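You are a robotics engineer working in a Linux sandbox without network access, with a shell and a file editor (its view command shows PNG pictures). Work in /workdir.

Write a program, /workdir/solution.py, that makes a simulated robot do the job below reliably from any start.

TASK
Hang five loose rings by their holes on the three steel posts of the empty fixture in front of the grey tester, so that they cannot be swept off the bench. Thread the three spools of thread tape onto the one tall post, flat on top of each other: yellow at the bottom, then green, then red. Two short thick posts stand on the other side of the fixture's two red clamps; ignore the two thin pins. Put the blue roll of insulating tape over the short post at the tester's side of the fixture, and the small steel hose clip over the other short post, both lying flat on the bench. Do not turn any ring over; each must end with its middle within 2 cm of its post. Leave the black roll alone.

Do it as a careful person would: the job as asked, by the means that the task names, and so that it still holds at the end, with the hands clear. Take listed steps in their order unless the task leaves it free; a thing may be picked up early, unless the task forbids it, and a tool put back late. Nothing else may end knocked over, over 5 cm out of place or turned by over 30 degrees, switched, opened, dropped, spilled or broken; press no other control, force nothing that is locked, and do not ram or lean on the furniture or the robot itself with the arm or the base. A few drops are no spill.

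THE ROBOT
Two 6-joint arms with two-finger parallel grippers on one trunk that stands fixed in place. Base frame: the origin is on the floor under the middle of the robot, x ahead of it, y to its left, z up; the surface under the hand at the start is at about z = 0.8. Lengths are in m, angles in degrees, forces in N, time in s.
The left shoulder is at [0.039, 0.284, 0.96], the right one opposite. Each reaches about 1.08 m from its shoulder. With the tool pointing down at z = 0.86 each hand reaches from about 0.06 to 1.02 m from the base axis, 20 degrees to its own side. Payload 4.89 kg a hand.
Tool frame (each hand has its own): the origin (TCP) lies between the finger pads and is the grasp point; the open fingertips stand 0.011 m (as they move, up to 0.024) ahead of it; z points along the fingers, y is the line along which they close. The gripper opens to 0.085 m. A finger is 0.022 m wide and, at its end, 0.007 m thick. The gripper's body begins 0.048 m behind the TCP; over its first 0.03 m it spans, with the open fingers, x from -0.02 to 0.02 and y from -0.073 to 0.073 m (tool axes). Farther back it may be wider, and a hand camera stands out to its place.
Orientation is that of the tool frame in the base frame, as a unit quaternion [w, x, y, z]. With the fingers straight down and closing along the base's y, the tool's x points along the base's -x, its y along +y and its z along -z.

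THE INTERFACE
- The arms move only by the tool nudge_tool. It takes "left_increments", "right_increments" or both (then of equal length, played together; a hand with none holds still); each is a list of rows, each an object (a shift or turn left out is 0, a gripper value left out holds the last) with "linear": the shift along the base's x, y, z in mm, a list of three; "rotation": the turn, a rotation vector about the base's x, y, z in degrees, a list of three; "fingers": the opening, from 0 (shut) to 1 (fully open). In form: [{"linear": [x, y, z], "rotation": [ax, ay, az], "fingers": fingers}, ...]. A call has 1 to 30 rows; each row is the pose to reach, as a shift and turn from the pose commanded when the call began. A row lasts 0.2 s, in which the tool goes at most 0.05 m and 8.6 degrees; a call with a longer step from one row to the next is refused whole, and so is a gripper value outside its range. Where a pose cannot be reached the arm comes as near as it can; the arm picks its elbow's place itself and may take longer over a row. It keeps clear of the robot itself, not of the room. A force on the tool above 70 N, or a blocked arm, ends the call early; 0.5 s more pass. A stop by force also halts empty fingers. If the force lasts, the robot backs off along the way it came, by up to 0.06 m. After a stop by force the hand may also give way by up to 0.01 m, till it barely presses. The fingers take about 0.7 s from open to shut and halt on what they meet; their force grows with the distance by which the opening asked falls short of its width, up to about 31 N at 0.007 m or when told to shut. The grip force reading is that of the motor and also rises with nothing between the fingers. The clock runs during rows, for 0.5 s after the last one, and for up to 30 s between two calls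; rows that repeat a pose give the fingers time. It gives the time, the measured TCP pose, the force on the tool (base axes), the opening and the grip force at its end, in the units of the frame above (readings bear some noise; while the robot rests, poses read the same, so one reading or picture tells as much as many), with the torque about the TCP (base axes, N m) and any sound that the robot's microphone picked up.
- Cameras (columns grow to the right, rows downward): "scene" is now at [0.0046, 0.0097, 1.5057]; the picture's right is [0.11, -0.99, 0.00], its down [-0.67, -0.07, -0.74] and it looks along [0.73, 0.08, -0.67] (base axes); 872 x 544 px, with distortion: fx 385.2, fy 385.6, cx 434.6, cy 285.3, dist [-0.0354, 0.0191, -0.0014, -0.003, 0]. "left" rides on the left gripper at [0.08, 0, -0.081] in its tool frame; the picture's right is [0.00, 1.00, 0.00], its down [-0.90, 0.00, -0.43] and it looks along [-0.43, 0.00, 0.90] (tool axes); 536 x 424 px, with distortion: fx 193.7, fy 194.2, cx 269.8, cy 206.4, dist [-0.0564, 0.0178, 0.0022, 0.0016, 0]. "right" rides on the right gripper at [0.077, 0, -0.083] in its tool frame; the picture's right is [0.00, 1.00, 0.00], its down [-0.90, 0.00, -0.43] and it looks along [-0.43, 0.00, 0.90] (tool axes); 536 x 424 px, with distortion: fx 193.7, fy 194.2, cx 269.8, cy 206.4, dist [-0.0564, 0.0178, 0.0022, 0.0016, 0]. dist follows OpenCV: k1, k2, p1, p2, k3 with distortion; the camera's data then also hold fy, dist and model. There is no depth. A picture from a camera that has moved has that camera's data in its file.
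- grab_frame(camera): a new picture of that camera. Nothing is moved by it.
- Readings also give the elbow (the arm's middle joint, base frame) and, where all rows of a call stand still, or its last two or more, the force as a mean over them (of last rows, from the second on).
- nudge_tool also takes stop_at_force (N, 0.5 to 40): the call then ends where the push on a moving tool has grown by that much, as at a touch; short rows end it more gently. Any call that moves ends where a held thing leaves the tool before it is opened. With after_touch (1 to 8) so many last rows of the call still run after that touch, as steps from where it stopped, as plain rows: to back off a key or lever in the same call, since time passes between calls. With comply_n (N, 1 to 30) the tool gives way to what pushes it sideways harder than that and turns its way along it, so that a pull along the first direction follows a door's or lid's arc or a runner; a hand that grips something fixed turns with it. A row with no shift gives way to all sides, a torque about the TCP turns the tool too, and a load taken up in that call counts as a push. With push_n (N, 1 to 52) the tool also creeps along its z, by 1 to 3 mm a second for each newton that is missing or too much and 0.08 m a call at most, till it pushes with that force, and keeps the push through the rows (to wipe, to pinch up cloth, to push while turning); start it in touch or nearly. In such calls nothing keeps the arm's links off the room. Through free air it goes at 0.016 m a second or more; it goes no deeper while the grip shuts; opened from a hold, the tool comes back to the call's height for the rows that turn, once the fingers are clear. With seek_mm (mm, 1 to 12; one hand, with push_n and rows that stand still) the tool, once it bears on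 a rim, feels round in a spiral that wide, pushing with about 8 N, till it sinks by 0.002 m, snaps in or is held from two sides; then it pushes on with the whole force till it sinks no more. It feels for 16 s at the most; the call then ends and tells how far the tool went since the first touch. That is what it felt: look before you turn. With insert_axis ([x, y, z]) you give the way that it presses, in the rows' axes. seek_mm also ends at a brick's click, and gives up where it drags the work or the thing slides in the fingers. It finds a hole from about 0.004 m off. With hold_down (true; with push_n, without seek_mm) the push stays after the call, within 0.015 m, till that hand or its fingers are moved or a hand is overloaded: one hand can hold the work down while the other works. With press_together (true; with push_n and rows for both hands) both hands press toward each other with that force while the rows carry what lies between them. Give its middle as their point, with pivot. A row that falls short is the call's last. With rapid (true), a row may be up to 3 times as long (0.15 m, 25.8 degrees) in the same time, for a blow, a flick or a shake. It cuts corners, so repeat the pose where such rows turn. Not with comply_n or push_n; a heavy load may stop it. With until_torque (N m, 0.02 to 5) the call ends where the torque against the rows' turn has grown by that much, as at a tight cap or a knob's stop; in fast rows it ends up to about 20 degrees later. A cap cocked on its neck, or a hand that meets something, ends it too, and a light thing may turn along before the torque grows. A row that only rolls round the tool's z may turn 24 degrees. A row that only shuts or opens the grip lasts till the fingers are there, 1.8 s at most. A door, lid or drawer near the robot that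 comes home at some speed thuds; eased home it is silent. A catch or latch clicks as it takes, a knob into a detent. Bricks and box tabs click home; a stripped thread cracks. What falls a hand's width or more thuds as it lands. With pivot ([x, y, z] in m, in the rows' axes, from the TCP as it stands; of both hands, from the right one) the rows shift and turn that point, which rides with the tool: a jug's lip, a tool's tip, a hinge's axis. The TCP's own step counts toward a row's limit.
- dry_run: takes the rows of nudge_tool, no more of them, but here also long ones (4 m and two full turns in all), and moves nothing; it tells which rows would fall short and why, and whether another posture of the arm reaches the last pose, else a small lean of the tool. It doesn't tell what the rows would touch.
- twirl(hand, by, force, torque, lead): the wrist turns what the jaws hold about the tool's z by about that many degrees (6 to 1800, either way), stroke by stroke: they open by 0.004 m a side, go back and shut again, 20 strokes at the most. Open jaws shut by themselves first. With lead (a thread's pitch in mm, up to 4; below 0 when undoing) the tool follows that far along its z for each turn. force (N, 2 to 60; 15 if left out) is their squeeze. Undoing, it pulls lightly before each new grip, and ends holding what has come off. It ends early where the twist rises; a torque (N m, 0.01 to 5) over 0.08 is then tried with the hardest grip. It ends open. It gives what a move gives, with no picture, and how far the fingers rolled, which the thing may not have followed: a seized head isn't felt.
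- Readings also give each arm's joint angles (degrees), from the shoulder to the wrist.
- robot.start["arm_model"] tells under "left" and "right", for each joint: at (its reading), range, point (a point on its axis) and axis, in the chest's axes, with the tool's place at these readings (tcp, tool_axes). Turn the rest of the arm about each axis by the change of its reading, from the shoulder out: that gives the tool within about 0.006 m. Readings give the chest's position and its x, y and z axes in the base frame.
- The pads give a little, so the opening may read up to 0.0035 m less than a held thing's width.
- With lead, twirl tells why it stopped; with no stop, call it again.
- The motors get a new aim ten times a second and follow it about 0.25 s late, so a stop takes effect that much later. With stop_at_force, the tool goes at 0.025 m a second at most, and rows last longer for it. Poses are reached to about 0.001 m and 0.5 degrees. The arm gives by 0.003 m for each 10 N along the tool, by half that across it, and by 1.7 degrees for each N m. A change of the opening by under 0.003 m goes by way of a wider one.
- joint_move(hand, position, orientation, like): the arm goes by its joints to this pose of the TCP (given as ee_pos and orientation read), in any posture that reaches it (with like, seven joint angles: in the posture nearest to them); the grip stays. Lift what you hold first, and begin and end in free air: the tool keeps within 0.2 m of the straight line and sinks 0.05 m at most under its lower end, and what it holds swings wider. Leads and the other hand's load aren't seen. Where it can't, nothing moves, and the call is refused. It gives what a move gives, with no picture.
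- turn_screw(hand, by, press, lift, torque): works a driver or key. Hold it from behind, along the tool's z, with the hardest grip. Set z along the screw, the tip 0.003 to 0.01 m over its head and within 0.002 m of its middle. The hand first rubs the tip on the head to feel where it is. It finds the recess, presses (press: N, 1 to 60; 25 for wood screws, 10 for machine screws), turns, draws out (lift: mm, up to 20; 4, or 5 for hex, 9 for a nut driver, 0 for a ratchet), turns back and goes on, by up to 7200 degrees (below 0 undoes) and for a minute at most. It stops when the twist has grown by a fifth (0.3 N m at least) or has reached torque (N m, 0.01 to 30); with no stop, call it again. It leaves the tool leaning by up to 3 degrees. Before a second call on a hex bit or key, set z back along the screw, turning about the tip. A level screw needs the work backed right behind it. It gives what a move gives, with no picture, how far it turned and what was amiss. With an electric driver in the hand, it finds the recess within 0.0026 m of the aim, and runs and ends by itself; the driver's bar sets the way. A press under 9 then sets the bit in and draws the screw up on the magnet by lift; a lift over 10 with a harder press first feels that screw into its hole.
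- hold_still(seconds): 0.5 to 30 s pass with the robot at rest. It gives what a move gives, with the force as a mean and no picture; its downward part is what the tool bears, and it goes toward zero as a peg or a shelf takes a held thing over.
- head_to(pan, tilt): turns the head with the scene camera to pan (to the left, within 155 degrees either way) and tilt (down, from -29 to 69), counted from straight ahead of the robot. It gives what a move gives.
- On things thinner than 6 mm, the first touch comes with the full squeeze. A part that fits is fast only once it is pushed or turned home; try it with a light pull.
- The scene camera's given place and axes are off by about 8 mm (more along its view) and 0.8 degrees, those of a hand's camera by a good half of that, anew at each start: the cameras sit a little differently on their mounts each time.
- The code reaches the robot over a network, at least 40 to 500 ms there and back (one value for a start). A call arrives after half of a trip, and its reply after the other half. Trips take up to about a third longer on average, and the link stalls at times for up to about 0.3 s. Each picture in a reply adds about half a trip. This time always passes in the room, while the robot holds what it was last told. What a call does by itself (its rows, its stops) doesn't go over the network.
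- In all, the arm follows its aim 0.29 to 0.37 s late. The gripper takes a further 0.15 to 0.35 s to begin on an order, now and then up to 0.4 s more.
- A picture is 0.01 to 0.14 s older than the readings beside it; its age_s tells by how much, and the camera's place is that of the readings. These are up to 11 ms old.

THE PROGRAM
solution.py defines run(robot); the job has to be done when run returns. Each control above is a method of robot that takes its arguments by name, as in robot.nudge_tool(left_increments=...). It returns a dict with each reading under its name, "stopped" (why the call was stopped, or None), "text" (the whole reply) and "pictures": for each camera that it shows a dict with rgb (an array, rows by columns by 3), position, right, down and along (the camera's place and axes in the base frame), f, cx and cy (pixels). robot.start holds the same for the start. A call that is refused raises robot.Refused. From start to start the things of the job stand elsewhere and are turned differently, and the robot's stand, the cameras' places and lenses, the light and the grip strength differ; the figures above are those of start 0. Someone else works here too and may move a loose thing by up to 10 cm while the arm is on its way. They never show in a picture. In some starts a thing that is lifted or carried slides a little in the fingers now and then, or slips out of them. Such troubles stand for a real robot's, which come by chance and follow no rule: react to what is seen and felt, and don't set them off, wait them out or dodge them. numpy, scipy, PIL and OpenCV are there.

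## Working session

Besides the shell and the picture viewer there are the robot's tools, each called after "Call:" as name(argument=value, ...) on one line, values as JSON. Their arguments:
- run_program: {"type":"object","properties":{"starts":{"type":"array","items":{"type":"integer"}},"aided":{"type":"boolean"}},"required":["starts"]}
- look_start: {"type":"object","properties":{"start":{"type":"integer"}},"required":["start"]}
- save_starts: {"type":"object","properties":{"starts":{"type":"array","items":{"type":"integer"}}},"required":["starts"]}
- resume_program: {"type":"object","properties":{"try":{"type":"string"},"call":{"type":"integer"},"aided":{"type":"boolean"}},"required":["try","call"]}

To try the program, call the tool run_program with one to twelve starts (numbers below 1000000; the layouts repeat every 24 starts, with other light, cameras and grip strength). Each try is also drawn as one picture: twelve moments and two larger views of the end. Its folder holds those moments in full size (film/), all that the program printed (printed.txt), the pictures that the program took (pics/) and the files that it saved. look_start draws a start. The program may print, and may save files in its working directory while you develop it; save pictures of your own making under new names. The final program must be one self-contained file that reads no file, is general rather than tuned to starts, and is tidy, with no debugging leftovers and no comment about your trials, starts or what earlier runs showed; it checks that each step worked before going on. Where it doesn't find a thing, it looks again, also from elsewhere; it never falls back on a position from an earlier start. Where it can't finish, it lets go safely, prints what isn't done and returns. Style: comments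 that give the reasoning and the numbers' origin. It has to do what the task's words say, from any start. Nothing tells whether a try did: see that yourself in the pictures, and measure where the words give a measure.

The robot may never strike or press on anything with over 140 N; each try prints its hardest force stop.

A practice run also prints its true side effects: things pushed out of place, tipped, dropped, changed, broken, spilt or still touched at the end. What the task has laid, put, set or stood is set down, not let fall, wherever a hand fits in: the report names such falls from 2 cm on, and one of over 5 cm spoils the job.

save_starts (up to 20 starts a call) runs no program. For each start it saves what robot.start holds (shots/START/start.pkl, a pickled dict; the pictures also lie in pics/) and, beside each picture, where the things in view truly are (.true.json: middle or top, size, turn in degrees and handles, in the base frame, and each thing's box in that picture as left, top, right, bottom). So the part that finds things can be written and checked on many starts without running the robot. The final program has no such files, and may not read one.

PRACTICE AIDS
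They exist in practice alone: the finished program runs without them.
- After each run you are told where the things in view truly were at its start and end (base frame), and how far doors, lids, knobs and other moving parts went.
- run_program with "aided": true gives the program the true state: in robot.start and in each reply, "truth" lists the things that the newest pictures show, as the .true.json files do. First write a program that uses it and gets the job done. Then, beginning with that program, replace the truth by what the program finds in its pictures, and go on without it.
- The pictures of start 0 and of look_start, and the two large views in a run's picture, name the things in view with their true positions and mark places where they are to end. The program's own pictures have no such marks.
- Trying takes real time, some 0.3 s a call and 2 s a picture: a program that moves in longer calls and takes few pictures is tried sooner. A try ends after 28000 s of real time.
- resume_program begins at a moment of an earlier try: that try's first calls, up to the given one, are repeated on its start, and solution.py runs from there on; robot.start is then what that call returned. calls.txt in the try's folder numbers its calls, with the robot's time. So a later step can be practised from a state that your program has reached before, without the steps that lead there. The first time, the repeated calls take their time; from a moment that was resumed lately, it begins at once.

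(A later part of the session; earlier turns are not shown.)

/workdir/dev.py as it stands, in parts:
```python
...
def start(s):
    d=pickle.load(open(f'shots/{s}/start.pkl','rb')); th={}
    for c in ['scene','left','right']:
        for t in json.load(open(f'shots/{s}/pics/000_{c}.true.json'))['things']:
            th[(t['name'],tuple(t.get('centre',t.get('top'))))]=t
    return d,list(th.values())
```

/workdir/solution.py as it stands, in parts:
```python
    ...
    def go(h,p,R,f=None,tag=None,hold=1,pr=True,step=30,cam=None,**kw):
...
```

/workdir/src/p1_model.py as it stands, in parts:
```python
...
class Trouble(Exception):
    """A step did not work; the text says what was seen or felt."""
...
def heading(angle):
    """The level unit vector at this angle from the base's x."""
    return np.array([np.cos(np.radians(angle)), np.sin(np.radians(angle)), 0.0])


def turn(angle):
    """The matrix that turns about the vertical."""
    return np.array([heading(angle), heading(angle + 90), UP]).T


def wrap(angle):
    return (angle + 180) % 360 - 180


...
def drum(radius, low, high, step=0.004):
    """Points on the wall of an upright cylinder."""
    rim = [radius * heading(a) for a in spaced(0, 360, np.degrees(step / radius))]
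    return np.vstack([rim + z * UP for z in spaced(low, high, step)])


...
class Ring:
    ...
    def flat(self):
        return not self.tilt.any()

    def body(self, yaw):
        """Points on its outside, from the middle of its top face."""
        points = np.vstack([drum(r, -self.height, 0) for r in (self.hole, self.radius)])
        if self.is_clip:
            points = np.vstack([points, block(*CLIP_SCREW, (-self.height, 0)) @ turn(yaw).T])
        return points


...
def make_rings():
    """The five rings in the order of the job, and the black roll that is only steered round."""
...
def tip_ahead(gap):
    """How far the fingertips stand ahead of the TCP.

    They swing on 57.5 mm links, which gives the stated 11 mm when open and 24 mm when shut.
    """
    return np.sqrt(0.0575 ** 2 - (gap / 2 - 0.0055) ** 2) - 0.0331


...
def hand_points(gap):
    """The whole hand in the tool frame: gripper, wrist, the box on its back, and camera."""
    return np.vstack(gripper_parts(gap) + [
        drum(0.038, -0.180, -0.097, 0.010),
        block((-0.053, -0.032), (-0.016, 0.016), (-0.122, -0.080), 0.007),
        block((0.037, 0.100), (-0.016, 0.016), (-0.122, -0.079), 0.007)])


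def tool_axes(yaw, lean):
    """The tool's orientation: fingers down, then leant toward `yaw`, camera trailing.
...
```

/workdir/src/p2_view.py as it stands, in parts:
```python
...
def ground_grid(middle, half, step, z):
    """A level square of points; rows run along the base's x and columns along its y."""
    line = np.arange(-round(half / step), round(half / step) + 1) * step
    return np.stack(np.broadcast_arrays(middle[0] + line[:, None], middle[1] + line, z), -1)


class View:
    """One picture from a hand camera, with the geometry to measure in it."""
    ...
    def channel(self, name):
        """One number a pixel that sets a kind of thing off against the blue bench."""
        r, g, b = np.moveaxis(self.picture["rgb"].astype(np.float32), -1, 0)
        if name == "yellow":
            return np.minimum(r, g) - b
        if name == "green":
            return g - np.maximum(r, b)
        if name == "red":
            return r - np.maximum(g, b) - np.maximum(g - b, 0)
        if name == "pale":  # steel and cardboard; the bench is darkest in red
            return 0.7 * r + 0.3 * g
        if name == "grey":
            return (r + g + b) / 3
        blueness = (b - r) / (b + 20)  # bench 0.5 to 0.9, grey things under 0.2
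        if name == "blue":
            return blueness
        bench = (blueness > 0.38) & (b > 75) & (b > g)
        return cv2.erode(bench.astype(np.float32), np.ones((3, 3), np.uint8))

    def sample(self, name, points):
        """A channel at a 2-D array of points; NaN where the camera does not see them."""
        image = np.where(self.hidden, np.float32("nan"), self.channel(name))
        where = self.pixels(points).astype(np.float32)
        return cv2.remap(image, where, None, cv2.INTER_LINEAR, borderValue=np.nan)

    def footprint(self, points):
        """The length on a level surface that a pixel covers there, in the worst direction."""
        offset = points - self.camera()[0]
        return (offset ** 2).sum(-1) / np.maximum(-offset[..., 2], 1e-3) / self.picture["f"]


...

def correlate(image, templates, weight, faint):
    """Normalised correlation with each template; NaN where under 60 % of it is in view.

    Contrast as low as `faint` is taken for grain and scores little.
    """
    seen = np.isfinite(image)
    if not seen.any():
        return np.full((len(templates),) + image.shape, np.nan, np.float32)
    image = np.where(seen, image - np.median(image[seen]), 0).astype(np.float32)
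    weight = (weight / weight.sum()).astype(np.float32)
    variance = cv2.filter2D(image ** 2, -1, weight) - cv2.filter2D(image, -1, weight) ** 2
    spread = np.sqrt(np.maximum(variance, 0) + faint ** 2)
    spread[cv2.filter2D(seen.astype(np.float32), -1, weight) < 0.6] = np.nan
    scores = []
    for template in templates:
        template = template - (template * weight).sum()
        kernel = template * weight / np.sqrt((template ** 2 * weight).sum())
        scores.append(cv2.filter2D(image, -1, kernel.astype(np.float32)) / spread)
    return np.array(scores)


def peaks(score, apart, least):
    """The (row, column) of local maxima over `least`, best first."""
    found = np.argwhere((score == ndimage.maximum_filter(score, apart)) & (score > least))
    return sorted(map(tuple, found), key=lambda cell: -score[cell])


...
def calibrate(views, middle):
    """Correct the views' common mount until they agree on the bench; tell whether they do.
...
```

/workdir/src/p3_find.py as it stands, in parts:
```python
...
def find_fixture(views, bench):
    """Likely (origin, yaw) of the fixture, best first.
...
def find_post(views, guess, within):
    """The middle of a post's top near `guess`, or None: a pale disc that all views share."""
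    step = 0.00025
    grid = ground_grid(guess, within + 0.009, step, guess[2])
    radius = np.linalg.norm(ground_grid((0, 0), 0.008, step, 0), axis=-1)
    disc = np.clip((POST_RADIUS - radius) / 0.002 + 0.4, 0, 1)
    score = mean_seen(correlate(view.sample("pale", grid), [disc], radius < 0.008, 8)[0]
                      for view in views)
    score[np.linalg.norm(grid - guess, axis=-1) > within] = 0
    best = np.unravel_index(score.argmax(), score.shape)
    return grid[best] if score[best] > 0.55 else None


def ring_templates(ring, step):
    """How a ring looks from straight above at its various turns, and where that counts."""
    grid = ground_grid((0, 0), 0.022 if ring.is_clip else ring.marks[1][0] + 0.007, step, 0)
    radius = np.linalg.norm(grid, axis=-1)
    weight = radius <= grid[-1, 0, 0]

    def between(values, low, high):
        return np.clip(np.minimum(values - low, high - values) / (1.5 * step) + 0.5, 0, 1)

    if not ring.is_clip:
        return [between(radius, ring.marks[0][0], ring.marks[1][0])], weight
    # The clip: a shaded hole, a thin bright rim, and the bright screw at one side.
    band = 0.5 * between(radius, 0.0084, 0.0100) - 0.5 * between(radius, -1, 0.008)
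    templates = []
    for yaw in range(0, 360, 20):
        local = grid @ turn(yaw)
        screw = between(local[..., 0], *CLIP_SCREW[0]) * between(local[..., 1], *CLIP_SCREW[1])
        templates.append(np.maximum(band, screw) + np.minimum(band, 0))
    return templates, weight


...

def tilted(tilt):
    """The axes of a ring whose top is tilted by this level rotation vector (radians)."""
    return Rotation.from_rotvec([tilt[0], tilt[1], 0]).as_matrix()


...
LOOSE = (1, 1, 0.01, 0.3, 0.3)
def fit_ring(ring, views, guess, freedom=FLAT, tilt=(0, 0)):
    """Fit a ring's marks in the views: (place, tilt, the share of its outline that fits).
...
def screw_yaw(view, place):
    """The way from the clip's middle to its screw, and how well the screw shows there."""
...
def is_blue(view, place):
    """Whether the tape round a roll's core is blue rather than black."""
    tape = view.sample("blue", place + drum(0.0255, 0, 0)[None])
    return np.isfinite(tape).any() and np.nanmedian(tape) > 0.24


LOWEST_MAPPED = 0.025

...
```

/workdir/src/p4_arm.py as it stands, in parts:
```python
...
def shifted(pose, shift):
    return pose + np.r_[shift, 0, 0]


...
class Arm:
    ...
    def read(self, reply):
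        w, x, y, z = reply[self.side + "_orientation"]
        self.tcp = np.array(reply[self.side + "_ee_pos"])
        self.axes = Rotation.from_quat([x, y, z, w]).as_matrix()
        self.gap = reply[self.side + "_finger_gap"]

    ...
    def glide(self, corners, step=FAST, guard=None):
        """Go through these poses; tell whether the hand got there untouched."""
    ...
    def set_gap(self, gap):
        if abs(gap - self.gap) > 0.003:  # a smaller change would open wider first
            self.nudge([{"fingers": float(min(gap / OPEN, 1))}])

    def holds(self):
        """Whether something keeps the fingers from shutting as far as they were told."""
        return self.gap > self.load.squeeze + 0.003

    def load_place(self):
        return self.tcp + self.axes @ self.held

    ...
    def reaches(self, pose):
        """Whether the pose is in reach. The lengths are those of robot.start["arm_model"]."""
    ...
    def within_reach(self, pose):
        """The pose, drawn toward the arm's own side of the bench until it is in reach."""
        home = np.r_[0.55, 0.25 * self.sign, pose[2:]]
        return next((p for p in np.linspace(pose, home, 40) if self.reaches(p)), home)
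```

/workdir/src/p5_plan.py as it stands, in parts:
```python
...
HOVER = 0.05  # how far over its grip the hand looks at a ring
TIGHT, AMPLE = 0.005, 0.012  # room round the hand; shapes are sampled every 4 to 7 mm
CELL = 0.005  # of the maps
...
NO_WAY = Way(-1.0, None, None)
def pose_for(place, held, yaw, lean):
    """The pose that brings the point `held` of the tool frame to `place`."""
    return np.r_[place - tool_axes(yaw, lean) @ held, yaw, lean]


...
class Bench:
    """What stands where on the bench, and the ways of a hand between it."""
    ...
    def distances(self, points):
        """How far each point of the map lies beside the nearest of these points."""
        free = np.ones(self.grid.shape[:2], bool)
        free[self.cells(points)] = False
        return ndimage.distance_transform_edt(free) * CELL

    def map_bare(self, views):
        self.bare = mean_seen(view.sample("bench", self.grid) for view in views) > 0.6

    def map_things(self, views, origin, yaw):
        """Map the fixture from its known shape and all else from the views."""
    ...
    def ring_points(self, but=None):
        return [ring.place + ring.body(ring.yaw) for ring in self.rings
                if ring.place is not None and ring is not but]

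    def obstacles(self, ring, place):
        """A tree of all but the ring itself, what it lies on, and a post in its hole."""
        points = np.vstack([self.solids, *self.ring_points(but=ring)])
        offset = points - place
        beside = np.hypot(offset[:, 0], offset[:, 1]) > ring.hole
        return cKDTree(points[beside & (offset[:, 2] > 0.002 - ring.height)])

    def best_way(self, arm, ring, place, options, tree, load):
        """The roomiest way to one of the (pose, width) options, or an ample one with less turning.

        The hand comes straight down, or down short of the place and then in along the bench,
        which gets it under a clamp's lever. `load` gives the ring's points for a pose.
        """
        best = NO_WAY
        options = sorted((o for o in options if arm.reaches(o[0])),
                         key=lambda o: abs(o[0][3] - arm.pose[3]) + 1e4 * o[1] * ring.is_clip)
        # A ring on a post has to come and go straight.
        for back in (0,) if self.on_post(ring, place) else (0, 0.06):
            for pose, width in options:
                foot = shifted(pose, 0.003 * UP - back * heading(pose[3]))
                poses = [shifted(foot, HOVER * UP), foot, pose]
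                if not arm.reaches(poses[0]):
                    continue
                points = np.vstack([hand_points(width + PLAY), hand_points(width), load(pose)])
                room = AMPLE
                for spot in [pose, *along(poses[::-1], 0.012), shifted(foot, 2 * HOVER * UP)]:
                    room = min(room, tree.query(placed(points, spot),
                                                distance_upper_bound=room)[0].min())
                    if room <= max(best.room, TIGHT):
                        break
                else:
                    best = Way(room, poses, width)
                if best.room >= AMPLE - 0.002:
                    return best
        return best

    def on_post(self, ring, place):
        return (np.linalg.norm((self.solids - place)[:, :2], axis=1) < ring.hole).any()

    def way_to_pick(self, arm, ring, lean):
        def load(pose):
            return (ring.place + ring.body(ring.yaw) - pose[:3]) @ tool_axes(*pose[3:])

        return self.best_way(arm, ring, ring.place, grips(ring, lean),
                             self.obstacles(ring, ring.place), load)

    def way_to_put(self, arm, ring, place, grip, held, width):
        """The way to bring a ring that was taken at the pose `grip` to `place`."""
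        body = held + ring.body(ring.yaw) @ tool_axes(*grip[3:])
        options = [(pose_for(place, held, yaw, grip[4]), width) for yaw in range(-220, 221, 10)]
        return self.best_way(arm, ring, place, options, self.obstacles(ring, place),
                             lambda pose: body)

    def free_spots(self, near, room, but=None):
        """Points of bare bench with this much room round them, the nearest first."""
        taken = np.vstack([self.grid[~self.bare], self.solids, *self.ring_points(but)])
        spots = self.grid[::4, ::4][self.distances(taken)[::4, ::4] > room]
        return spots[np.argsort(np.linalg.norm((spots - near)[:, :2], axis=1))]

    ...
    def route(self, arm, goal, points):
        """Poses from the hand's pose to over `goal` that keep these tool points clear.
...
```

View /workdir/v/a.png

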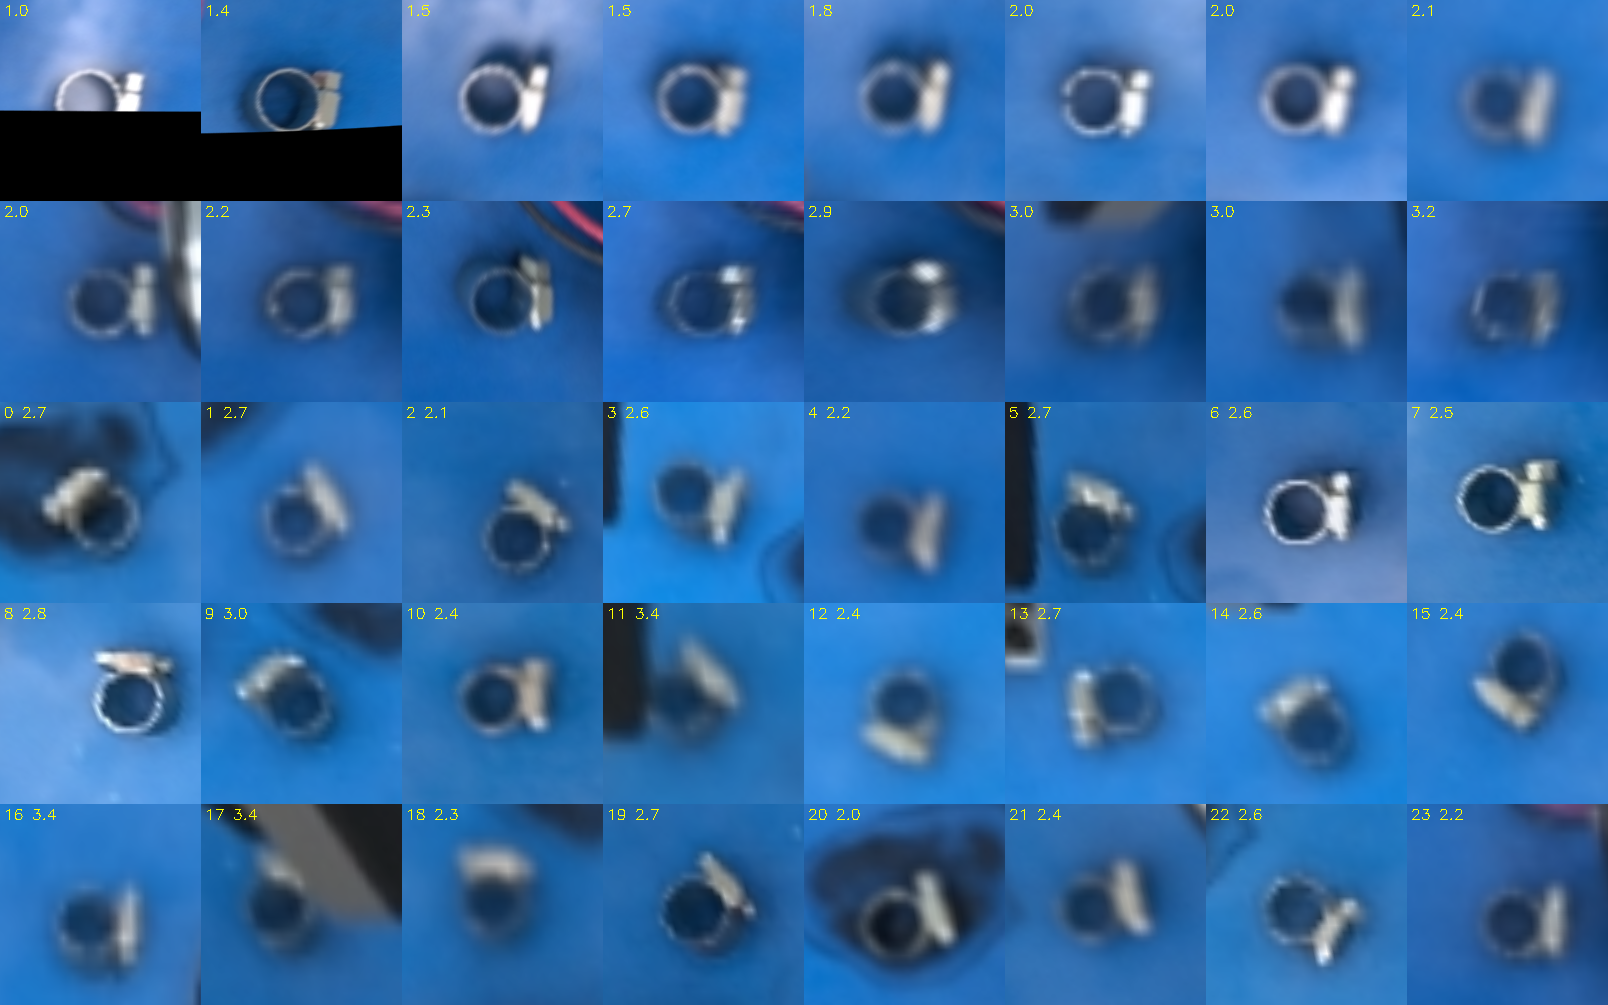

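```bash
cd /workdir; python3 - <<'E'
p='src/p3_find.py'; s=open(p).read()
a=s.index('def ring_templates'); b=s.index('def tilted')
s=s[:a]+'''def rim_score(image, step):
    """How plainly the clip's thin bright rim runs round each point, in grey levels.

    The rim must outshine the shaded hole on every spoke, and what lies outside on two thirds of
    them; the screw takes up the rest.
    """
    def at(radius):
        return np.array([ndimage.shift(image, -radius / step * heading(angle)[:2], order=1,
                                       cval=np.nan) for angle in range(0, 360, 30)])

    rim = at(0.0092)
    over_hole, over_outside = np.sort(rim - at(0.0045), 0), np.sort(rim - at(0.0135), 0)
    return np.minimum(over_hole[0], over_outside[4])


def spot_ring(ring, views, guess, within):
    """Rough places of what looks like this ring near `guess`, best first."""
    step = 0.001 if ring.is_clip else 0.002
    grid = ground_grid(guess, within + 0.035, step, guess[2])
    total = weights = 0
    for view in views:  # one picture from straight above, made mostly of the nearest views
        image = view.sample(ring.tint, grid)
        weight = np.isfinite(image) * np.maximum(0.006 / view.footprint(grid) - 1, 0) ** 4
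        total, weights = total + weight * np.nan_to_num(image), weights + weight
    image = (total / np.where(weights > 0, weights, np.nan)).astype(np.float32)
    if ring.is_clip:
        score, least = rim_score(cv2.GaussianBlur(image, (3, 3), 0.7), step), 2
    else:
        if ring.tint != "pale":  # even out the colour, which glare bleaches in places
            image = np.clip(image, 0, 45)
        (inner, _), (outer, _) = ring.marks
        radius = np.linalg.norm(ground_grid((0, 0), outer + 0.007, step, 0), axis=-1)
        band = np.clip(np.minimum(radius - inner, outer - radius) / 0.003 + 0.5, 0, 1)
        score, least = correlate(image, band, radius < outer + 0.007, 6), 0.4
    score = np.where(np.linalg.norm(grid - guess, axis=-1) < within, np.nan_to_num(score), 0)
    return [grid[cell] for cell in peaks(score, int(0.02 / step), least)]


'''+s[b:]
s=s.replace('''correlate(view.sample("pale", grid), [disc], radius < 0.008, 8)[0]
                      for view in views)''','''correlate(view.sample("pale", grid), disc, radius < 0.008, 8)
                      for view in views)''')
open(p,'w').write(s)
p='src/p2_view.py'; s=open(p).read()
a=s.index('def correlate'); b=s.index('def peaks')
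s=s[:a]+'''def correlate(image, template, weight, faint):
    """Normalised correlation with a template; NaN where under 60 % of it is in view.

    Contrast as low as `faint` is taken for grain and scores little.
    """
    seen = np.isfinite(image)
    if not seen.any():
        return image
    image = np.where(seen, image - np.median(image[seen]), 0).astype(np.float32)
    weight = (weight / weight.sum()).astype(np.float32)
    variance = cv2.filter2D(image ** 2, -1, weight) - cv2.filter2D(image, -1, weight) ** 2
    spread = np.sqrt(np.maximum(variance, 0) + faint ** 2)
    spread[cv2.filter2D(seen.astype(np.float32), -1, weight) < 0.6] = np.nan
    template = template - (template * weight).sum()
    kernel = template * weight / np.sqrt((template ** 2 * weight).sum())
    return cv2.filter2D(image, -1, kernel.astype(np.float32)) / spread


'''+s[b:]
s=s.replace('''        if name == "grey":
            return (r + g + b) / 3
''','')
open(p,'w').write(s)
E
cat > t7.py <<'E'
import time,pickle,sys,glob
exec(''.join(open(f).read() for f in sorted(glob.glob('src/p[1-5]*.py'))))
np.set_printoptions(suppress=True,precision=3,linewidth=200)
import dev
def quat(q): return Rotation.from_quat(q[1:]+q[:1]).as_matrix()
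clip=make_rings()[4]
def test(s,A,c):
    t=time.time(); C=spot_ring(clip,A,np.array([0.58,0,0.809]),0.42); t=time.time()-t
    o=[]
    for p in C[:6]:
        v=min(A,key=lambda v:v.footprint(p)+(0 if np.isfinite(v.sample('pale',p+drum(0.02,0,0)[None])).all() else 1))
        f=fit_ring(clip,[v],p); y=screw_yaw(v,f[0])
        o.append('%s%.2f/%.2f'%('*' if np.linalg.norm((p-c['centre'])[:2])<0.016 else ' ',f[2],y[1])+(' dy%d'%wrap(y[0]-c['yaw']) if np.linalg.norm((p-c['centre'])[:2])<0.016 else ''))
    print(s,len(C),round(t,1),' '.join(o))
for s in range(24):
    d,th=dev.start(s); c=[t for t in th if t['name']=='hose clip'][0]
    v=View(d['pictures']['right'],np.zeros(6)+1e-9,np.array(d['right_ee_pos']),quat(d['right_orientation']),0.085)
    test(s,[v],c)
    if s in (4,23): test(s,[View(*a) for a in pickle.load(open(f'v/views{s}.pkl','rb'))],c)
E
python3 t7.py
```

```text
0 41 6.9  0.71/0.24  0.00/0.18  0.00/0.33  0.00/0.07  0.00/0.31 *0.77/0.80 dy7
1 22 4.7 *0.94/0.47 dy-2  0.00/0.20  0.00/0.37  0.00/0.32  0.00/0.22  0.31/0.42
2 41 7.1  0.00/0.08  0.00/0.20  0.00/0.03 *0.96/0.51 dy-2  0.00/0.04  0.54/0.03
3 55 10.5  0.50/0.20  0.00/0.07  0.54/0.18  0.64/0.27  0.73/0.13  0.50/0.18
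4 39 5.9  0.00/0.21  0.79/0.06  0.00/0.28  0.00/0.02  0.32/0.54  0.00/0.20
4 24 13.5 *1.00/0.69 dy4  0.00/0.00  0.00/0.00  0.00/0.02  0.00/0.00  0.00/0.23
5 38 7.6  0.50/0.15  0.62/0.39  0.50/0.35  0.00/0.15  0.00/0.12  0.00/0.22
6 29 4.4  0.59/0.48 *0.88/0.65 dy2  0.25/0.46  0.00/0.42  0.00/0.44  0.00/0.00
7 40 2.0  0.00/0.15  0.00/0.31  0.54/0.08 *0.94/0.72 dy-2  0.00/0.09  0.50/0.17
8 38 3.5  0.00/0.06 *0.96/0.57 dy-1  0.00/0.03  0.00/0.31  0.00/0.28  0.42/0.10
9 28 3.1  0.00/0.25  0.42/0.57  0.00/0.00 *0.71/0.49 dy5  0.00/0.10  0.00/0.00
10 38 2.7  0.62/0.12  0.00/0.33  0.00/0.27  0.00/0.02  0.00/0.32  0.00/0.43
11 24 2.7  0.54/0.22  0.58/0.28  0.00/0.18  0.00/0.21  0.00/0.28  0.00/0.26
12 35 2.6  0.42/0.52  0.00/0.00  0.00/0.05  0.40/0.35  0.00/0.22  0.00/0.01
13 44 2.5  0.62/0.02  0.54/0.00  0.71/0.25  0.67/0.00  0.00/0.00  0.00/0.23
14 29 2.2  0.00/0.15  0.83/0.17  0.00/0.09  0.38/0.19  0.76/0.12  0.46/0.12
15 41 2.1  0.00/0.28  0.58/0.32  0.71/0.26  0.54/0.11  0.00/0.37  0.00/0.19
16 47 2.8  0.29/0.54  0.83/0.15  0.00/0.28  0.00/0.28  0.71/0.29  0.00/0.19
17 30 2.7  0.00/0.11  0.00/0.19 *0.00/0.00 dy-158  0.00/0.22  0.00/0.00  0.00/0.15
18 25 3.1  0.00/0.37  0.50/0.19  0.00/0.22  0.00/0.00  0.00/0.24  0.00/0.00
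19 48 2.8  0.00/0.25  0.00/0.15  0.43/0.45  0.00/0.18  0.00/0.22  0.00/0.21
20 34 2.9  0.00/0.51  0.00/0.15 *0.88/0.83 dy-1  0.00/0.06  0.00/0.00  0.21/0.09
21 27 3.6  0.00/0.30  0.00/0.43  0.62/0.59  0.00/0.42  0.48/0.47  0.00/0.08
22 42 2.3  0.27/0.47  0.29/0.51  0.71/0.29  0.00/0.26  0.00/0.37  0.29/0.00
23 35 3.8  0.00/0.23  0.00/0.16  0.00/0.06  0.00/0.10  0.35/0.29  0.00/0.02
23 19 6.0 *0.83/0.63 dy3  0.00/0.01  0.00/0.02  0.00/0.17  0.00/0.00  0.42/0.23
```

```bash
cd /workdir; python3 - <<'E'
p='src/p3_find.py'; s=open(p).read()
a=s.index('LOWEST_MAPPED = ')
s=s[:a]+'''def find_ring(ring, views, guess, within):
    """Look for a ring near `guess`; note where and how it lies, and tell whether it was seen."""
    def sharpness(view, place):
        outline = view.sample("pale", place + drum(ring.radius, 0, 0)[None])
        return np.isfinite(outline).mean() ** 2 / view.footprint(place)

    best = 0.5  # true rings fit with 0.55 to 1 of their outline, other things with under 0.4
    for spot in spot_ring(ring, views, guess, within)[:20] + [guess] * (within < 0.02):
        view = max(views, key=lambda view: sharpness(view, spot))
        place, _, share = fit_ring(ring, [view], spot)
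        tilt, yaw = np.zeros(2), 0.0
        if share < 0.8 and view.footprint(spot) < 0.0014:  # it may lean or lie on something
            raised, leaning, better = fit_ring(ring, [view], spot, LOOSE)
            leans = np.linalg.norm(leaning) > np.radians(8)
            if better > max(share + 0.2, 0.65) and (leans or abs(raised[2] - spot[2]) > 0.005):
                place, tilt, share = raised, leaning * leans, better - 0.1
        if ring.is_clip:
            yaw, plain = screw_yaw(view, place)
            share *= min(plain / 0.55, 1)
        elif ring.tint == "pale" and is_blue(view, place) != ("blue" in ring.name):
            continue
        if share > best:
            best, ring.place, ring.tilt, ring.yaw = share, place, tilt, yaw
        if best > 0.8:
            break
    return best > 0.5


'''+s[a:]
open(p,'w').write(s)
p='src/p5_plan.py'; s=open(p).read()
a=s.index('    def obstacles'); b=s.index('    def best_way')
s=s[:a]+'''    def on_post(self, ring, place):
        offset = self.solids - place
        return ((np.hypot(offset[:, 0], offset[:, 1]) < ring.hole) & (offset[:, 2] < 0)).any()

    def obstacles(self, ring, place):
        """A tree of all near `place` but the ring, what it lies on, and a post in its hole."""
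        points = np.vstack([self.solids, *self.ring_points(but=ring)])
        beside = np.linalg.norm((points - place)[:, :2], axis=1)
        return cKDTree(points[(beside >= ring.hole * self.on_post(ring, place)) & (beside < 0.3)
                              & (points[:, 2] > place[2] - ring.height + 0.002)])

'''+s[b:]
a=s.rindex('    def on_post'); b=s.index('    def way_to_pick')
s=s[:a]+s[b:]
s=s.replace('''    def free_spots(''','''    def plan(self, ring, seat, arms):
        """The arm and the way to take a ring, and whether it can go to its seat in that grip.

        An upright hand is best; a leaning one reaches farther and gets under things. Of two
        equal arms the first is taken.
        """
        best, merit = None, 0
        for lean, arm in product(range(0, 45, 5), arms):
            if min(AMPLE - 0.002, 1) - 0.0001 * lean <= merit:
                break
            pick = self.way_to_pick(arm, ring, lean)
            if pick is NO_WAY:
                continue
            grip = pick.poses[-1]
            held = (ring.place - grip[:3]) @ tool_axes(*grip[3:])
            put = self.way_to_put(arm, ring, seat, grip, held, pick.width)
            direct = put is not NO_WAY and ring.flat()
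            room = min(pick.room, put.room if direct else AMPLE, AMPLE - 0.002)
            value = room - 0.0001 * lean - (0 if direct else 0.003)
            if best is None or value > merit:
                best, merit = (arm, pick, direct), value
        if best is None:
            raise Trouble(f"no hand can get at the {ring.name}")
        return best

    def free_spots(''').replace("min(AMPLE - 0.002, 1) - 0.0001 * lean","AMPLE - 0.002 - 0.0001 * lean")
open(p,'w').write(s)
E
cat > src/p6_job.py <<'E'

# ------------------------------------------------------------------------------ the job

STATED_BENCH = 0.8
SURVEY = [(0.47, 0.27, 0), (0.49, 0.05, 0), (0.78, 0.05, 0), (0.75, 0.27, -30)]  # x, y, yaw
ROUND_FIXTURE = [(40, 0), (-20, 15), (-80, 15), (-140, 0)]  # yaw, lean; both for the left hand


class Job:
    def __init__(self, robot):
        self.arms = [Arm(robot, "left"), Arm(robot, "right")]
        self.rings = make_rings()
        self.bench = Bench(STATED_BENCH, self.rings)

    # Getting about

    def travel(self, arm, goal):
        """Bring a hand over `goal`, with the other one out of its way. Low down it goes by feel."""
        for other in self.arms:
            if other is not arm:
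                self.park(other)
        self.follow_route(arm, goal)

    def follow_route(self, arm, goal):
        points = hand_points(round(arm.gap, 3))
        if arm.load:
            points = np.vstack([points, arm.held + arm.load.body(arm.load.yaw) @ arm.axes])
        path = self.bench.route(arm, goal, points)
        for low, part in groupby(path, lambda pose: pose[2] < self.bench.z + 0.13):
            part = list(part)
            arm.go(part if low else part[:-1:3] + part[-1:], guard=BUMP if low else None)

    def park(self, arm):
        beside_trunk = np.array([0.36, 0.52 * arm.sign, self.bench.z + 0.32, 0, 0])
        if np.linalg.norm((arm.pose - beside_trunk)[:3]) > 0.02:
            self.follow_route(arm, beside_trunk)

    def view_from(self, arm, x, y, height, yaw, lean=0):
        self.travel(arm, arm.within_reach(np.array([x, y, self.bench.z + height, yaw, lean])))
        return arm.look()

    def sweep(self, arm, yaw=0, height=0.24):
        """Views of the arm's half of the bench; turning the hand shifts what its fingers hide."""
        arm.set_gap(OPEN)
        return [self.view_from(arm, x, arm.sign * y, height, arm.sign * (turned + yaw))
                for x, y, turned in SURVEY]

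    # Getting to know the bench

    def survey(self):
        for yaw in (0, -70):
            for arm in self.arms:
                arm.views += self.sweep(arm, yaw)
            views = [view for arm in self.arms for view in arm.views]
            self.feel_bench(self.arms[1], views)
            for origin, facing in find_fixture(views, self.bench.z)[:2]:
                if all(self.measure_fixture(arm, origin, facing) for arm in self.arms[::-1]):
                    return self.map_bench()
        raise Trouble("the empty fixture with its three posts was not found")

    def feel_bench(self, arm, views):
        """Take the bench's height from a light touch with the shut fingers on a bare spot."""
        self.bench.map_bare(views)
        for spot in self.bench.free_spots((0.55, 0.1 * arm.sign, 0), 0.06)[:40:10]:
            over = np.r_[spot + (tip_ahead(0) + 0.03) * UP, 0, 0]
            arm.set_gap(0)
            self.travel(arm, over)
            touched = not arm.glide([shifted(over, -0.06 * UP)], CREEP, TOUCH)
            z = arm.tcp[2] - tip_ahead(0)
            arm.go([shifted(over, 0.1 * UP)])
            arm.set_gap(OPEN)
            if touched and abs(z - STATED_BENCH) < 0.03:
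                self.bench = Bench(z, self.rings)
                return
        raise Trouble("the bench was not felt where it should be")

    def measure_fixture(self, arm, origin, facing):
        """Look at the fixture from four sides, calibrate the camera, and find the posts."""
        x, y, _ = origin + (-0.03, 0.04 * arm.sign, 0)
        close = [self.view_from(arm, x, y, 0.15, arm.sign * yaw, lean)
                 for yaw, lean in ROUND_FIXTURE]
        arm.views += close
        if not calibrate(arm.views[-8:], origin):
            return False
        arm.posts = {name: find_post(close, origin + turn(facing) @ top, 0.018)
                     for name, top in POSTS.items()}
        return all(top is not None for top in arm.posts.values()) and fixture_pose(arm.posts)

    def map_bench(self):
        views = [view for arm in self.arms for view in arm.views]
        for ring in self.rings:
            find_ring(ring, views, self.level(ring, (0.6, 0)), 0.42)
        self.bench.map_bare(views)
        self.bench.map_things(views, *fixture_pose(self.arms[0].posts))

    # Keeping track of the rings

    def level(self, ring, where):
        """The place of a ring that lies flat on the bench there."""
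        return np.r_[where[:2], self.bench.z + ring.height]

    def seat(self, ring, arm):
        """The place of a ring that hangs on its post."""
        if ring.under:
            return self.seat(ring.under, arm) + ring.height * UP
        return self.level(ring, arm.posts[ring.post])

    def sight(self, ring, view):
        """Bring a ring's place up to date; tell whether the view shows it."""
        if ring.place is None:
            return False
        return (find_ring(ring, [view], ring.place, 0.01)
                or find_ring(ring, [view], self.level(ring, ring.place), 0.13))

    def glance(self, arm, wanted):
        """Take a picture, for any loose ring may have been moved; tell if it shows this one."""
        view = arm.look()
        for ring in self.rings:
            if ring is not wanted and not ring.hung:
                self.sight(ring, view)
        seen = self.sight(wanted, view)
        off = wanted.place - self.seat(wanted, arm)
        wanted.hung = bool(seen and wanted.flat() and abs(off[2]) < 0.004
                           and np.hypot(*off[:2]) < wanted.hole - 0.002)
        return seen

    def search(self, ring):
        """Look for a ring from three sides of its last place, and then all over the bench."""
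        if ring.place is not None:
            arm = self.arms[int(ring.place[1] < 0)]
            arm.set_gap(OPEN)
            for yaw in (-90, 20, -150):
                x, y, _ = ring.place + 0.03 * heading(arm.sign * yaw)
                view = self.view_from(arm, x, y, 0.15, arm.sign * yaw)
                if self.sight(ring, view) or find_ring(ring, [view], self.level(ring, (x, y)), 0.3):
                    return
        for yaw, arm in product((-70, 0), self.arms):
            if find_ring(ring, self.sweep(arm, yaw, 0.2), self.level(ring, (0.6, 0)), 0.48):
                return
        raise Trouble(f"the {ring.name} is nowhere to be seen")

    # Handling a ring

    def approach(self, ring):
        """Hover over a ring until a fresh picture bears out the plan; None if it already hangs."""
        arms = self.arms if ring.post == "tall" else self.arms[::-1]  # the post's side first
        looked = None
        for _ in range(5):
            if ring.place is None:
                self.search(ring)
            arm, way, direct = self.bench.plan(ring, self.seat(ring, arms[0]), arms)
            hover = way.poses[0]
            off = np.abs(hover - arm.pose)
            if arm is looked and off[:3].max() < 0.008 and off[3:].max() < 12:
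                arm.set_gap(way.width + PLAY)
                return arm, way, direct
            arm.set_gap(way.width + PLAY)
            self.travel(arm, hover)
            arm.go([hover], SLOW, BUMP)
            looked = arm if self.glance(arm, ring) else self.search(ring)
            if ring.hung:
                return None
        raise Trouble(f"the {ring.name} was never where it had been seen")

    def pick(self, arm, ring, way):
        """Come down round the ring, see that it is still there, grip it and take it out."""
        grip, arm.way_out = way.poses[-1], way.poses[-2::-1]
        if not arm.glide(way.poses, SLOW / 2, TOUCH):
            if np.linalg.norm(arm.tcp - grip[:3]) > 0.003:
                arm.way_out = [shifted(arm.pose, 0.003 * UP)] + [
                    pose for pose in arm.way_out if pose[2] > arm.tcp[2] - 0.003]
                raise Trouble(f"the fingers touched something short of the {ring.name}")
        place, _, share = fit_ring(ring, [arm.look()], ring.place, tilt=ring.tilt)
        if ring.flat() and (share < 0.45 or np.linalg.norm(place - ring.place) > 0.004):
            raise Trouble(f"the {ring.name} is no longer between the fingers")
        held = (place - arm.tcp) @ arm.axes
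        held[1] = (ring.place - grip[:3]) @ arm.axes[:, 1]  # the fingers centre it
        arm.set_gap(ring.squeeze)
        if not -0.0045 < arm.gap - way.width < 0.002:  # the pads give by up to 3.5 mm
            gap = arm.gap
            arm.set_gap(way.width + PLAY)
            raise Trouble(f"the fingers shut to {1000 * gap:.0f} mm on the {ring.name}")
        arm.load, arm.held = ring, held
        arm.grip, arm.width = arm.pose, way.width
        arm.go(arm.way_out[:1], SLOW, BUMP)
        arm.way_out = []

    def measure_load(self, arm, view):
        """See where the ring sits in the fingers; it may have slid since it was gripped."""
        ring, expected = arm.load, arm.load_place()
        fits = [fit_ring(ring, [view], expected + shift * arm.axes[:, 0])
                for shift in (0, -0.004, 0.004)]
        place, _, share = max(fits, key=lambda fit: fit[2])
        if share < 0.7 or np.linalg.norm(place - expected) > 0.0025:
            place, tilt, share = fit_ring(ring, [view], place, LOOSE)
            if share < 0.5 or np.linalg.norm(tilt) > np.radians(8):
                raise Trouble(f"the {ring.name} has turned in the fingers")
        arm.held = (place - arm.tcp) @ arm.axes

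    def thread(self, arm):
        """Carry the ring to its post and let it down over it."""
        ring = arm.load
        top, seat = arm.posts[ring.post], self.seat(ring, arm)
        way = self.bench.way_to_put(arm, ring, seat, arm.grip, arm.held, arm.width)
        if way is NO_WAY:
            raise Trouble(f"there is no room at the post for the {ring.name}")

        def over_post(height):
            return pose_for(top + (ring.height + height) * UP, arm.held, *way.poses[-1][3:])

        # From 22 mm up the camera sees the post's top past the clip, so that its own errors
        # cancel; the clip has about 2 mm of play, the other rings 7 mm and more.
        look = 0.022 if ring.is_clip else 0.008
        self.travel(arm, over_post(look))
        for _ in range(4):
            arm.go([over_post(look)], SLOW, BUMP)
            view = arm.look()
            self.measure_load(arm, view)
            seen = find_post([view], top, 0.003) if ring.is_clip else None
            top = top if seen is None else seen
            arm.go([over_post(0.005)], SLOW, BUMP)
            arm.glide([over_post(seat[2] - ring.height - top[2] - 0.005)], CREEP, TOUCH)
            underside = arm.load_place()[2] - ring.height
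            if underside < top[2] - 0.008:
                return self.let_go(arm, seat)
            # It bears on the post's top, which tells how low it really hangs in the fingers.
            arm.held = arm.held + (top[2] - underside) * UP @ arm.axes
            arm.go([shifted(arm.pose, 0.006 * UP)], SLOW)
        raise Trouble(f"the {ring.name} does not go over its post")

    def set_aside(self, arm):
        """Set the ring down on a free spot, where it lies flat and can be gripped afresh."""
        ring = arm.load
        for spot in self.bench.free_spots(arm.load_place(), ring.radius + 0.045, ring)[:60]:
            place = self.level(ring, spot)
            if not all(a.reaches(np.r_[place + 0.07 * UP, 0, 15]) for a in self.arms):
                continue
            way = self.bench.way_to_put(arm, ring, place, arm.grip, arm.held, arm.width)
            if way.room >= AMPLE - 0.002:
                self.travel(arm, way.poses[1])
                arm.glide([shifted(way.poses[-1], -0.005 * UP)], CREEP, TOUCH)
                return self.let_go(arm, place)
        raise Trouble(f"there is no free spot for the {ring.name}")

    def let_go(self, arm, place):
        ring, arm.load = arm.load, None
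        ring.place, ring.tilt = np.r_[arm.load_place()[:2], place[2]], np.zeros(2)
        arm.set_gap(arm.gap + 0.010)
        arm.go([shifted(arm.pose, HOVER * UP)], SLOW)

    def recover(self):
        """After trouble: leave a tight place, and put down what is held or note where it fell."""
        for arm in self.arms:
            ring = arm.load
            if ring and not arm.holds():
                arm.load, seat, fell_at = None, self.seat(ring, arm), arm.load_place()
                over_post = np.linalg.norm((fell_at - seat)[:2]) < ring.hole
                ring.place = seat if over_post else self.level(ring, fell_at)
                ring.tilt = np.zeros(2)
                arm.set_gap(arm.width + 0.008)
            way_out, arm.way_out = arm.way_out, []
            if way_out:
                arm.go(way_out, SLOW, 3 * BUMP)
            if arm.load:
                self.set_aside(arm)

    def hang(self, ring):
        for _ in range(8):
            try:
                self.recover()
                plan = self.approach(ring)
                if plan:
                    arm, way, direct = plan
                    self.pick(arm, ring, way)
                    self.thread(arm) if direct else self.set_aside(arm)
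                    self.glance(arm, ring)
            except Trouble as trouble:
                print(f"{ring.name}: {trouble}")
            if ring.hung:
                return


def run(robot):
    job = Job(robot)
    wanted = [ring for ring in job.rings if ring.post]
    try:
        job.survey()
        for ring in wanted:
            if ring.under is None or ring.under.hung:
                job.hang(ring)
        job.recover()
        for arm in job.arms:
            job.park(arm)
    except Trouble as trouble:
        print(f"Stopped: {trouble}")
    left = [ring.name for ring in wanted if not ring.hung]
    print("Not hung: " + ", ".join(left) if left else "All five rings hang on their posts.")
E
python3 - <<'E'
p='/workdir/src/p3_find.py'; s=open(p).read()
a=s.index('def rim_score')
s=s[:a]+'''def fixture_pose(posts):
    """The fixture's (origin, yaw) from its posts' tops, or None if they are not its pattern."""
    model, seen = (np.array([tops[name] for name in POSTS]) for tops in (POSTS, posts))
    a, b = ((tops - tops.mean(0)) @ (1, 1j, 0) for tops in (model, seen))
    yaw = np.degrees(np.angle(np.vdot(a, b)))
    origins = seen - model @ turn(yaw).T
    return (origins.mean(0), yaw) if np.ptp(origins, axis=0).max() < 0.005 else None


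'''+s[a:]
open(p,'w').write(s)
E
cat > t8.py <<'E'
import time,pickle,sys,glob
exec(''.join(open(f).read() for f in sorted(glob.glob('src/p[1-6]*.py'))))
np.set_printoptions(suppress=True,precision=3,linewidth=200)
import dev
A=[View(*a) for a in pickle.load(open(f'v/views23.pkl','rb'))]
r0=make_rings()
for r in r0: find_ring(r,A,np.array([0.6,0,0.8+r.height]),0.42); print(r.name,r.place,r.yaw)
b0=Bench(0.8,r0); b0.map_bare(A); F0=np.array([0.81,0.05,0.8]); b0.map_things(A,F0,0)
for r in r0: b0.bare|=b0.distances(r.place[None])<0.05
class R: pass
for s in map(int,sys.argv[1:] or range(24)):
    d,th=dev.start(s); rb=R(); rb.start=d; job=Job(rb)
    F=np.r_[np.array([t for t in th if t['name']=='blue bench top'][0]['top'][:2])+(-.1,-.02),0.8]
    b=job.bench; sh=np.round((F-F0)[:2]/CELL).astype(int)
    b.heights=np.roll(b0.heights,sh,(0,1)); b.bare=np.roll(b0.bare,sh,(0,1)); b.solids=b0.solids+F-F0
    sp=[t for t in th if t['name']=='thread tape spool']; ro=[t for t in th if t['name']=='insulating tape']; c=[t for t in th if t['name']=='hose clip']
    ro.sort(key=lambda t:t['centre'][1])
    for r,t in zip(job.rings,sp+ro[:1]+c+ro[1:]):
        r.place=np.r_[t['centre'][:2],0.8+r.height]; r.yaw=t['yaw']
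    for a in job.arms: a.posts={n:F+p for n,p in POSTS.items()}
    o=[]; t0=time.time()
    for r in job.rings[:5]:
        arms=job.arms if r.post=='tall' else job.arms[::-1]
        try:
            seat=job.seat(r,arms[0]); arm,way,direct=b.plan(r,seat,arms); g=way.poses[-1]
            P=b.route(arm,way.poses[0],hand_points(way.width+PLAY))
            txt='%s y%d l%d r%.0f%s%s'%(arm.side[0],g[3],g[4],way.room*1000,' w26' if way.width==0.026 else '',' back' if np.linalg.norm((way.poses[0]-g)[:2])>0.01 else '')
            arm.pose=way.poses[1]; arm.held=(r.place-g[:3])@tool_axes(*g[3:]); arm.load=r
            if direct:
                w=b.way_to_put(arm,r,seat,g,arm.held,way.width)
                goal=pose_for(arm.posts[r.post]+(r.height+(0.022 if r.is_clip else 0.008))*UP,arm.held,*w.poses[-1][3:])
                P=b.route(arm,goal,np.vstack([hand_points(way.width),arm.held+r.body(r.yaw)@tool_axes(*g[3:])]))
                txt+=' >y%d r%.0f h%.0f/%.0f'%(w.poses[-1][3],w.room*1000,(np.median(P[:,2])-g[2])*1000,(P[:,2].max()-g[2])*1000); arm.pose=w.poses[0]
            else: txt+=' ASIDE'
            arm.load=None; r.place=seat; r.hung=True
        except Trouble as e: txt=str(e)
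        o.append(txt)
    print(s,' | '.join(o),round(time.time()-t0))
E
python3 t8.py
```

```text
yellow spool [ 0.509 -0.017  0.815] 0.0
green spool [ 0.455 -0.15   0.815] 0.0
red spool [ 0.641 -0.048  0.815] 0.0
blue roll [ 0.569 -0.288  0.819] 0.0
hose clip [ 0.692 -0.2    0.809] -88.0
black roll [0.57  0.111 0.819] 0.0
0 l y-30 l0 r12 >y-30 r12 h28/65 | l y-30 l0 r11 >y-30 r12 h65/74 | l y-60 l15 r10 back >y-60 r12 h38/65 | r y0 l10 r12 >y50 r9 h28/30 | r y37 l0 r12 >y-100 r12 h28/42 7
1 l y0 l0 r12 >y0 r12 h29/65 | l y0 l0 r12 >y0 r12 h28/65 | l y0 l0 r12 >y0 r12 h41/65 | r y0 l10 r12 >y50 r9 h28/30 | r y124 l0 r12 >y80 r12 h28/42 5
2 l y0 l0 r12 >y0 r12 h29/65 | l y0 l0 r12 >y0 r12 h28/65 | l y0 l0 r12 >y0 r12 h30/65 | l y0 l0 r12 >y80 r9 h28/30 | r y-36 l0 r12 >y-100 r12 h28/42 4
3 l y0 l0 r12 >y0 r12 h28/65 | l y0 l0 r12 >y0 r12 h28/65 | l y0 l0 r10 >y0 r12 h32/65 | r y0 l0 r12 >y80 r9 h28/30 | r y70 l0 r12 >y80 r12 h28/42 4
4 l y0 l0 r12 >y0 r12 h28/65 | l y0 l0 r12 >y0 r12 h29/65 | no hand can get at the red spool | r y0 l0 r12 >y80 r9 h28/30 | r y78 l0 r12 >y80 r12 h28/42 11
5 l y0 l0 r12 >y0 r12 h28/65 | l y0 l0 r12 >y0 r12 h28/65 | l y-20 l0 r12 >y-20 r12 h58/65 | r y0 l10 r12 >y50 r9 h28/30 | r y-25 l0 r12 >y-100 r12 h28/42 4
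6 l y0 l0 r12 >y0 r12 h28/65 | l y0 l0 r12 >y0 r12 h28/65 | l y0 l0 r12 >y0 r12 h28/65 | r y0 l0 r12 >y80 r9 h28/30 | r y90 l0 r12 >y80 r12 h28/42 4
7 l y0 l0 r12 >y0 r12 h28/65 | l y0 l0 r12 >y0 r12 h28/65 | l y0 l0 r12 >y0 r12 h28/65 | r y0 l0 r12 >y80 r9 h28/30 | r y90 l0 r12 >y80 r12 h28/42 4
8 l y40 l0 r12 >y40 r12 h28/65 | l y40 l0 r12 >y40 r12 h28/65 | l y40 l0 r12 >y40 r12 h45/65 | r y0 l0 r12 >y80 r9 h28/30 | r y85 l0 r12 w26 >y80 r12 h28/42 4
9 l y0 l0 r12 >y0 r12 h29/65 | l y0 l0 r12 >y0 r12 h29/65 | l y20 l0 r12 >y20 r12 h46/65 | r y0 l0 r12 >y80 r9 h28/31 | r y37 l0 r12 >y-100 r12 h28/42 5
10 l y0 l0 r12 >y0 r12 h28/65 | l y0 l0 r12 >y0 r12 h28/65 | l y0 l0 r12 >y0 r12 h28/65 | r y0 l5 r12 >y50 r9 h28/30 | r y90 l0 r12 >y80 r12 h28/42 4
11 l y0 l0 r12 >y0 r12 h29/65 | l y0 l0 r12 >y0 r12 h30/65 | l y60 l20 r9 back >y60 r12 h65/75 | r y0 l0 r12 >y80 r9 h28/30 | r y131 l0 r12 >y80 r12 h30/42 9
12 l y0 l0 r12 >y0 r12 h28/65 | l y0 l0 r12 >y0 r12 h28/65 | l y0 l0 r12 >y0 r12 h28/65 | r y0 l0 r12 >y80 r9 h28/30 | r y157 l0 r12 >y-100 r12 h28/42 5
13 l y0 l0 r12 >y0 r12 h28/65 | l y0 l0 r12 >y0 r12 h28/65 | l y0 l0 r12 >y0 r12 h28/65 | r y0 l0 r12 >y80 r9 h30/47 | r y92 l0 r10 >y-100 r12 h28/42 5
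14 l y0 l0 r12 >y0 r12 h28/65 | l y0 l0 r12 >y0 r12 h28/65 | l y-10 l5 r10 back >y-10 r12 h28/65 | r y0 l0 r12 >y80 r9 h28/30 | r y118 l0 r12 w26 >y90 r11 h28/42 6
15 l y0 l0 r12 >y0 r12 h28/65 | l y0 l0 r12 >y0 r12 h28/65 | l y0 l0 r12 >y0 r12 h35/65 | r y0 l0 r12 >y80 r9 h28/30 | r y50 l5 r12 w26 >y70 r10 h28/42 5
16 l y0 l0 r12 >y0 r12 h29/65 | l y0 l0 r12 >y0 r12 h29/65 | l y60 l0 r12 >y60 r12 h84/102 | l y60 l0 r12 >y30 r9 h28/30 | r y-3 l0 r12 w26 >y70 r12 h28/42 5
17 l y0 l0 r12 >y0 r12 h29/65 | l y0 l0 r12 >y0 r12 h28/65 | l y20 l0 r12 >y20 r12 h99/104 | r y0 l10 r12 >y50 r9 h28/30 | r y-22 l0 r12 >y-100 r12 h28/42 5
18 l y0 l0 r12 >y0 r12 h28/65 | l y0 l0 r12 >y0 r12 h28/65 | l y0 l0 r12 >y0 r12 h28/65 | r y0 l0 r12 >y80 r9 h28/30 | r y82 l0 r12 w26 >y80 r12 h28/42 4
19 l y0 l0 r12 >y0 r12 h28/65 | l y0 l0 r12 >y0 r12 h28/65 | l y0 l0 r12 >y0 r12 h28/65 | r y0 l0 r12 >y80 r9 h28/30 | r y41 l0 r12 w26 >y70 r12 h28/42 4
20 l y0 l0 r12 >y0 r12 h28/65 | l y0 l0 r12 >y0 r12 h28/65 | l y0 l0 r12 >y0 r12 h28/65 | r y0 l0 r12 >y80 r9 h28/30 | r y109 l0 r12 >y80 r12 h28/42 5
21 l y0 l0 r12 >y0 r12 h29/65 | l y0 l0 r12 >y0 r12 h29/65 | l y0 l0 r12 >y0 r12 h30/65 | r y0 l0 r12 >y80 r9 h28/30 | r y-79 l5 r12 >y-100 r11 h28/42 6
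22 l y0 l0 r12 >y0 r12 h29/65 | l y0 l0 r12 >y0 r12 h28/65 | l y0 l0 r12 >y0 r12 h29/65 | r y0 l0 r12 >y80 r9 h28/30 | r y58 l0 r12 >y80 r12 h28/42 5
23 l y0 l0 r12 >y0 r12 h30/65 | l y0 l0 r12 >y0 r12 h28/65 | l y0 l0 r12 >y0 r12 h30/65 | r y0 l0 r12 >y80 r9 h28/30 | r y-91 l15 r8 back >y-90 r8 h28/42 9
```

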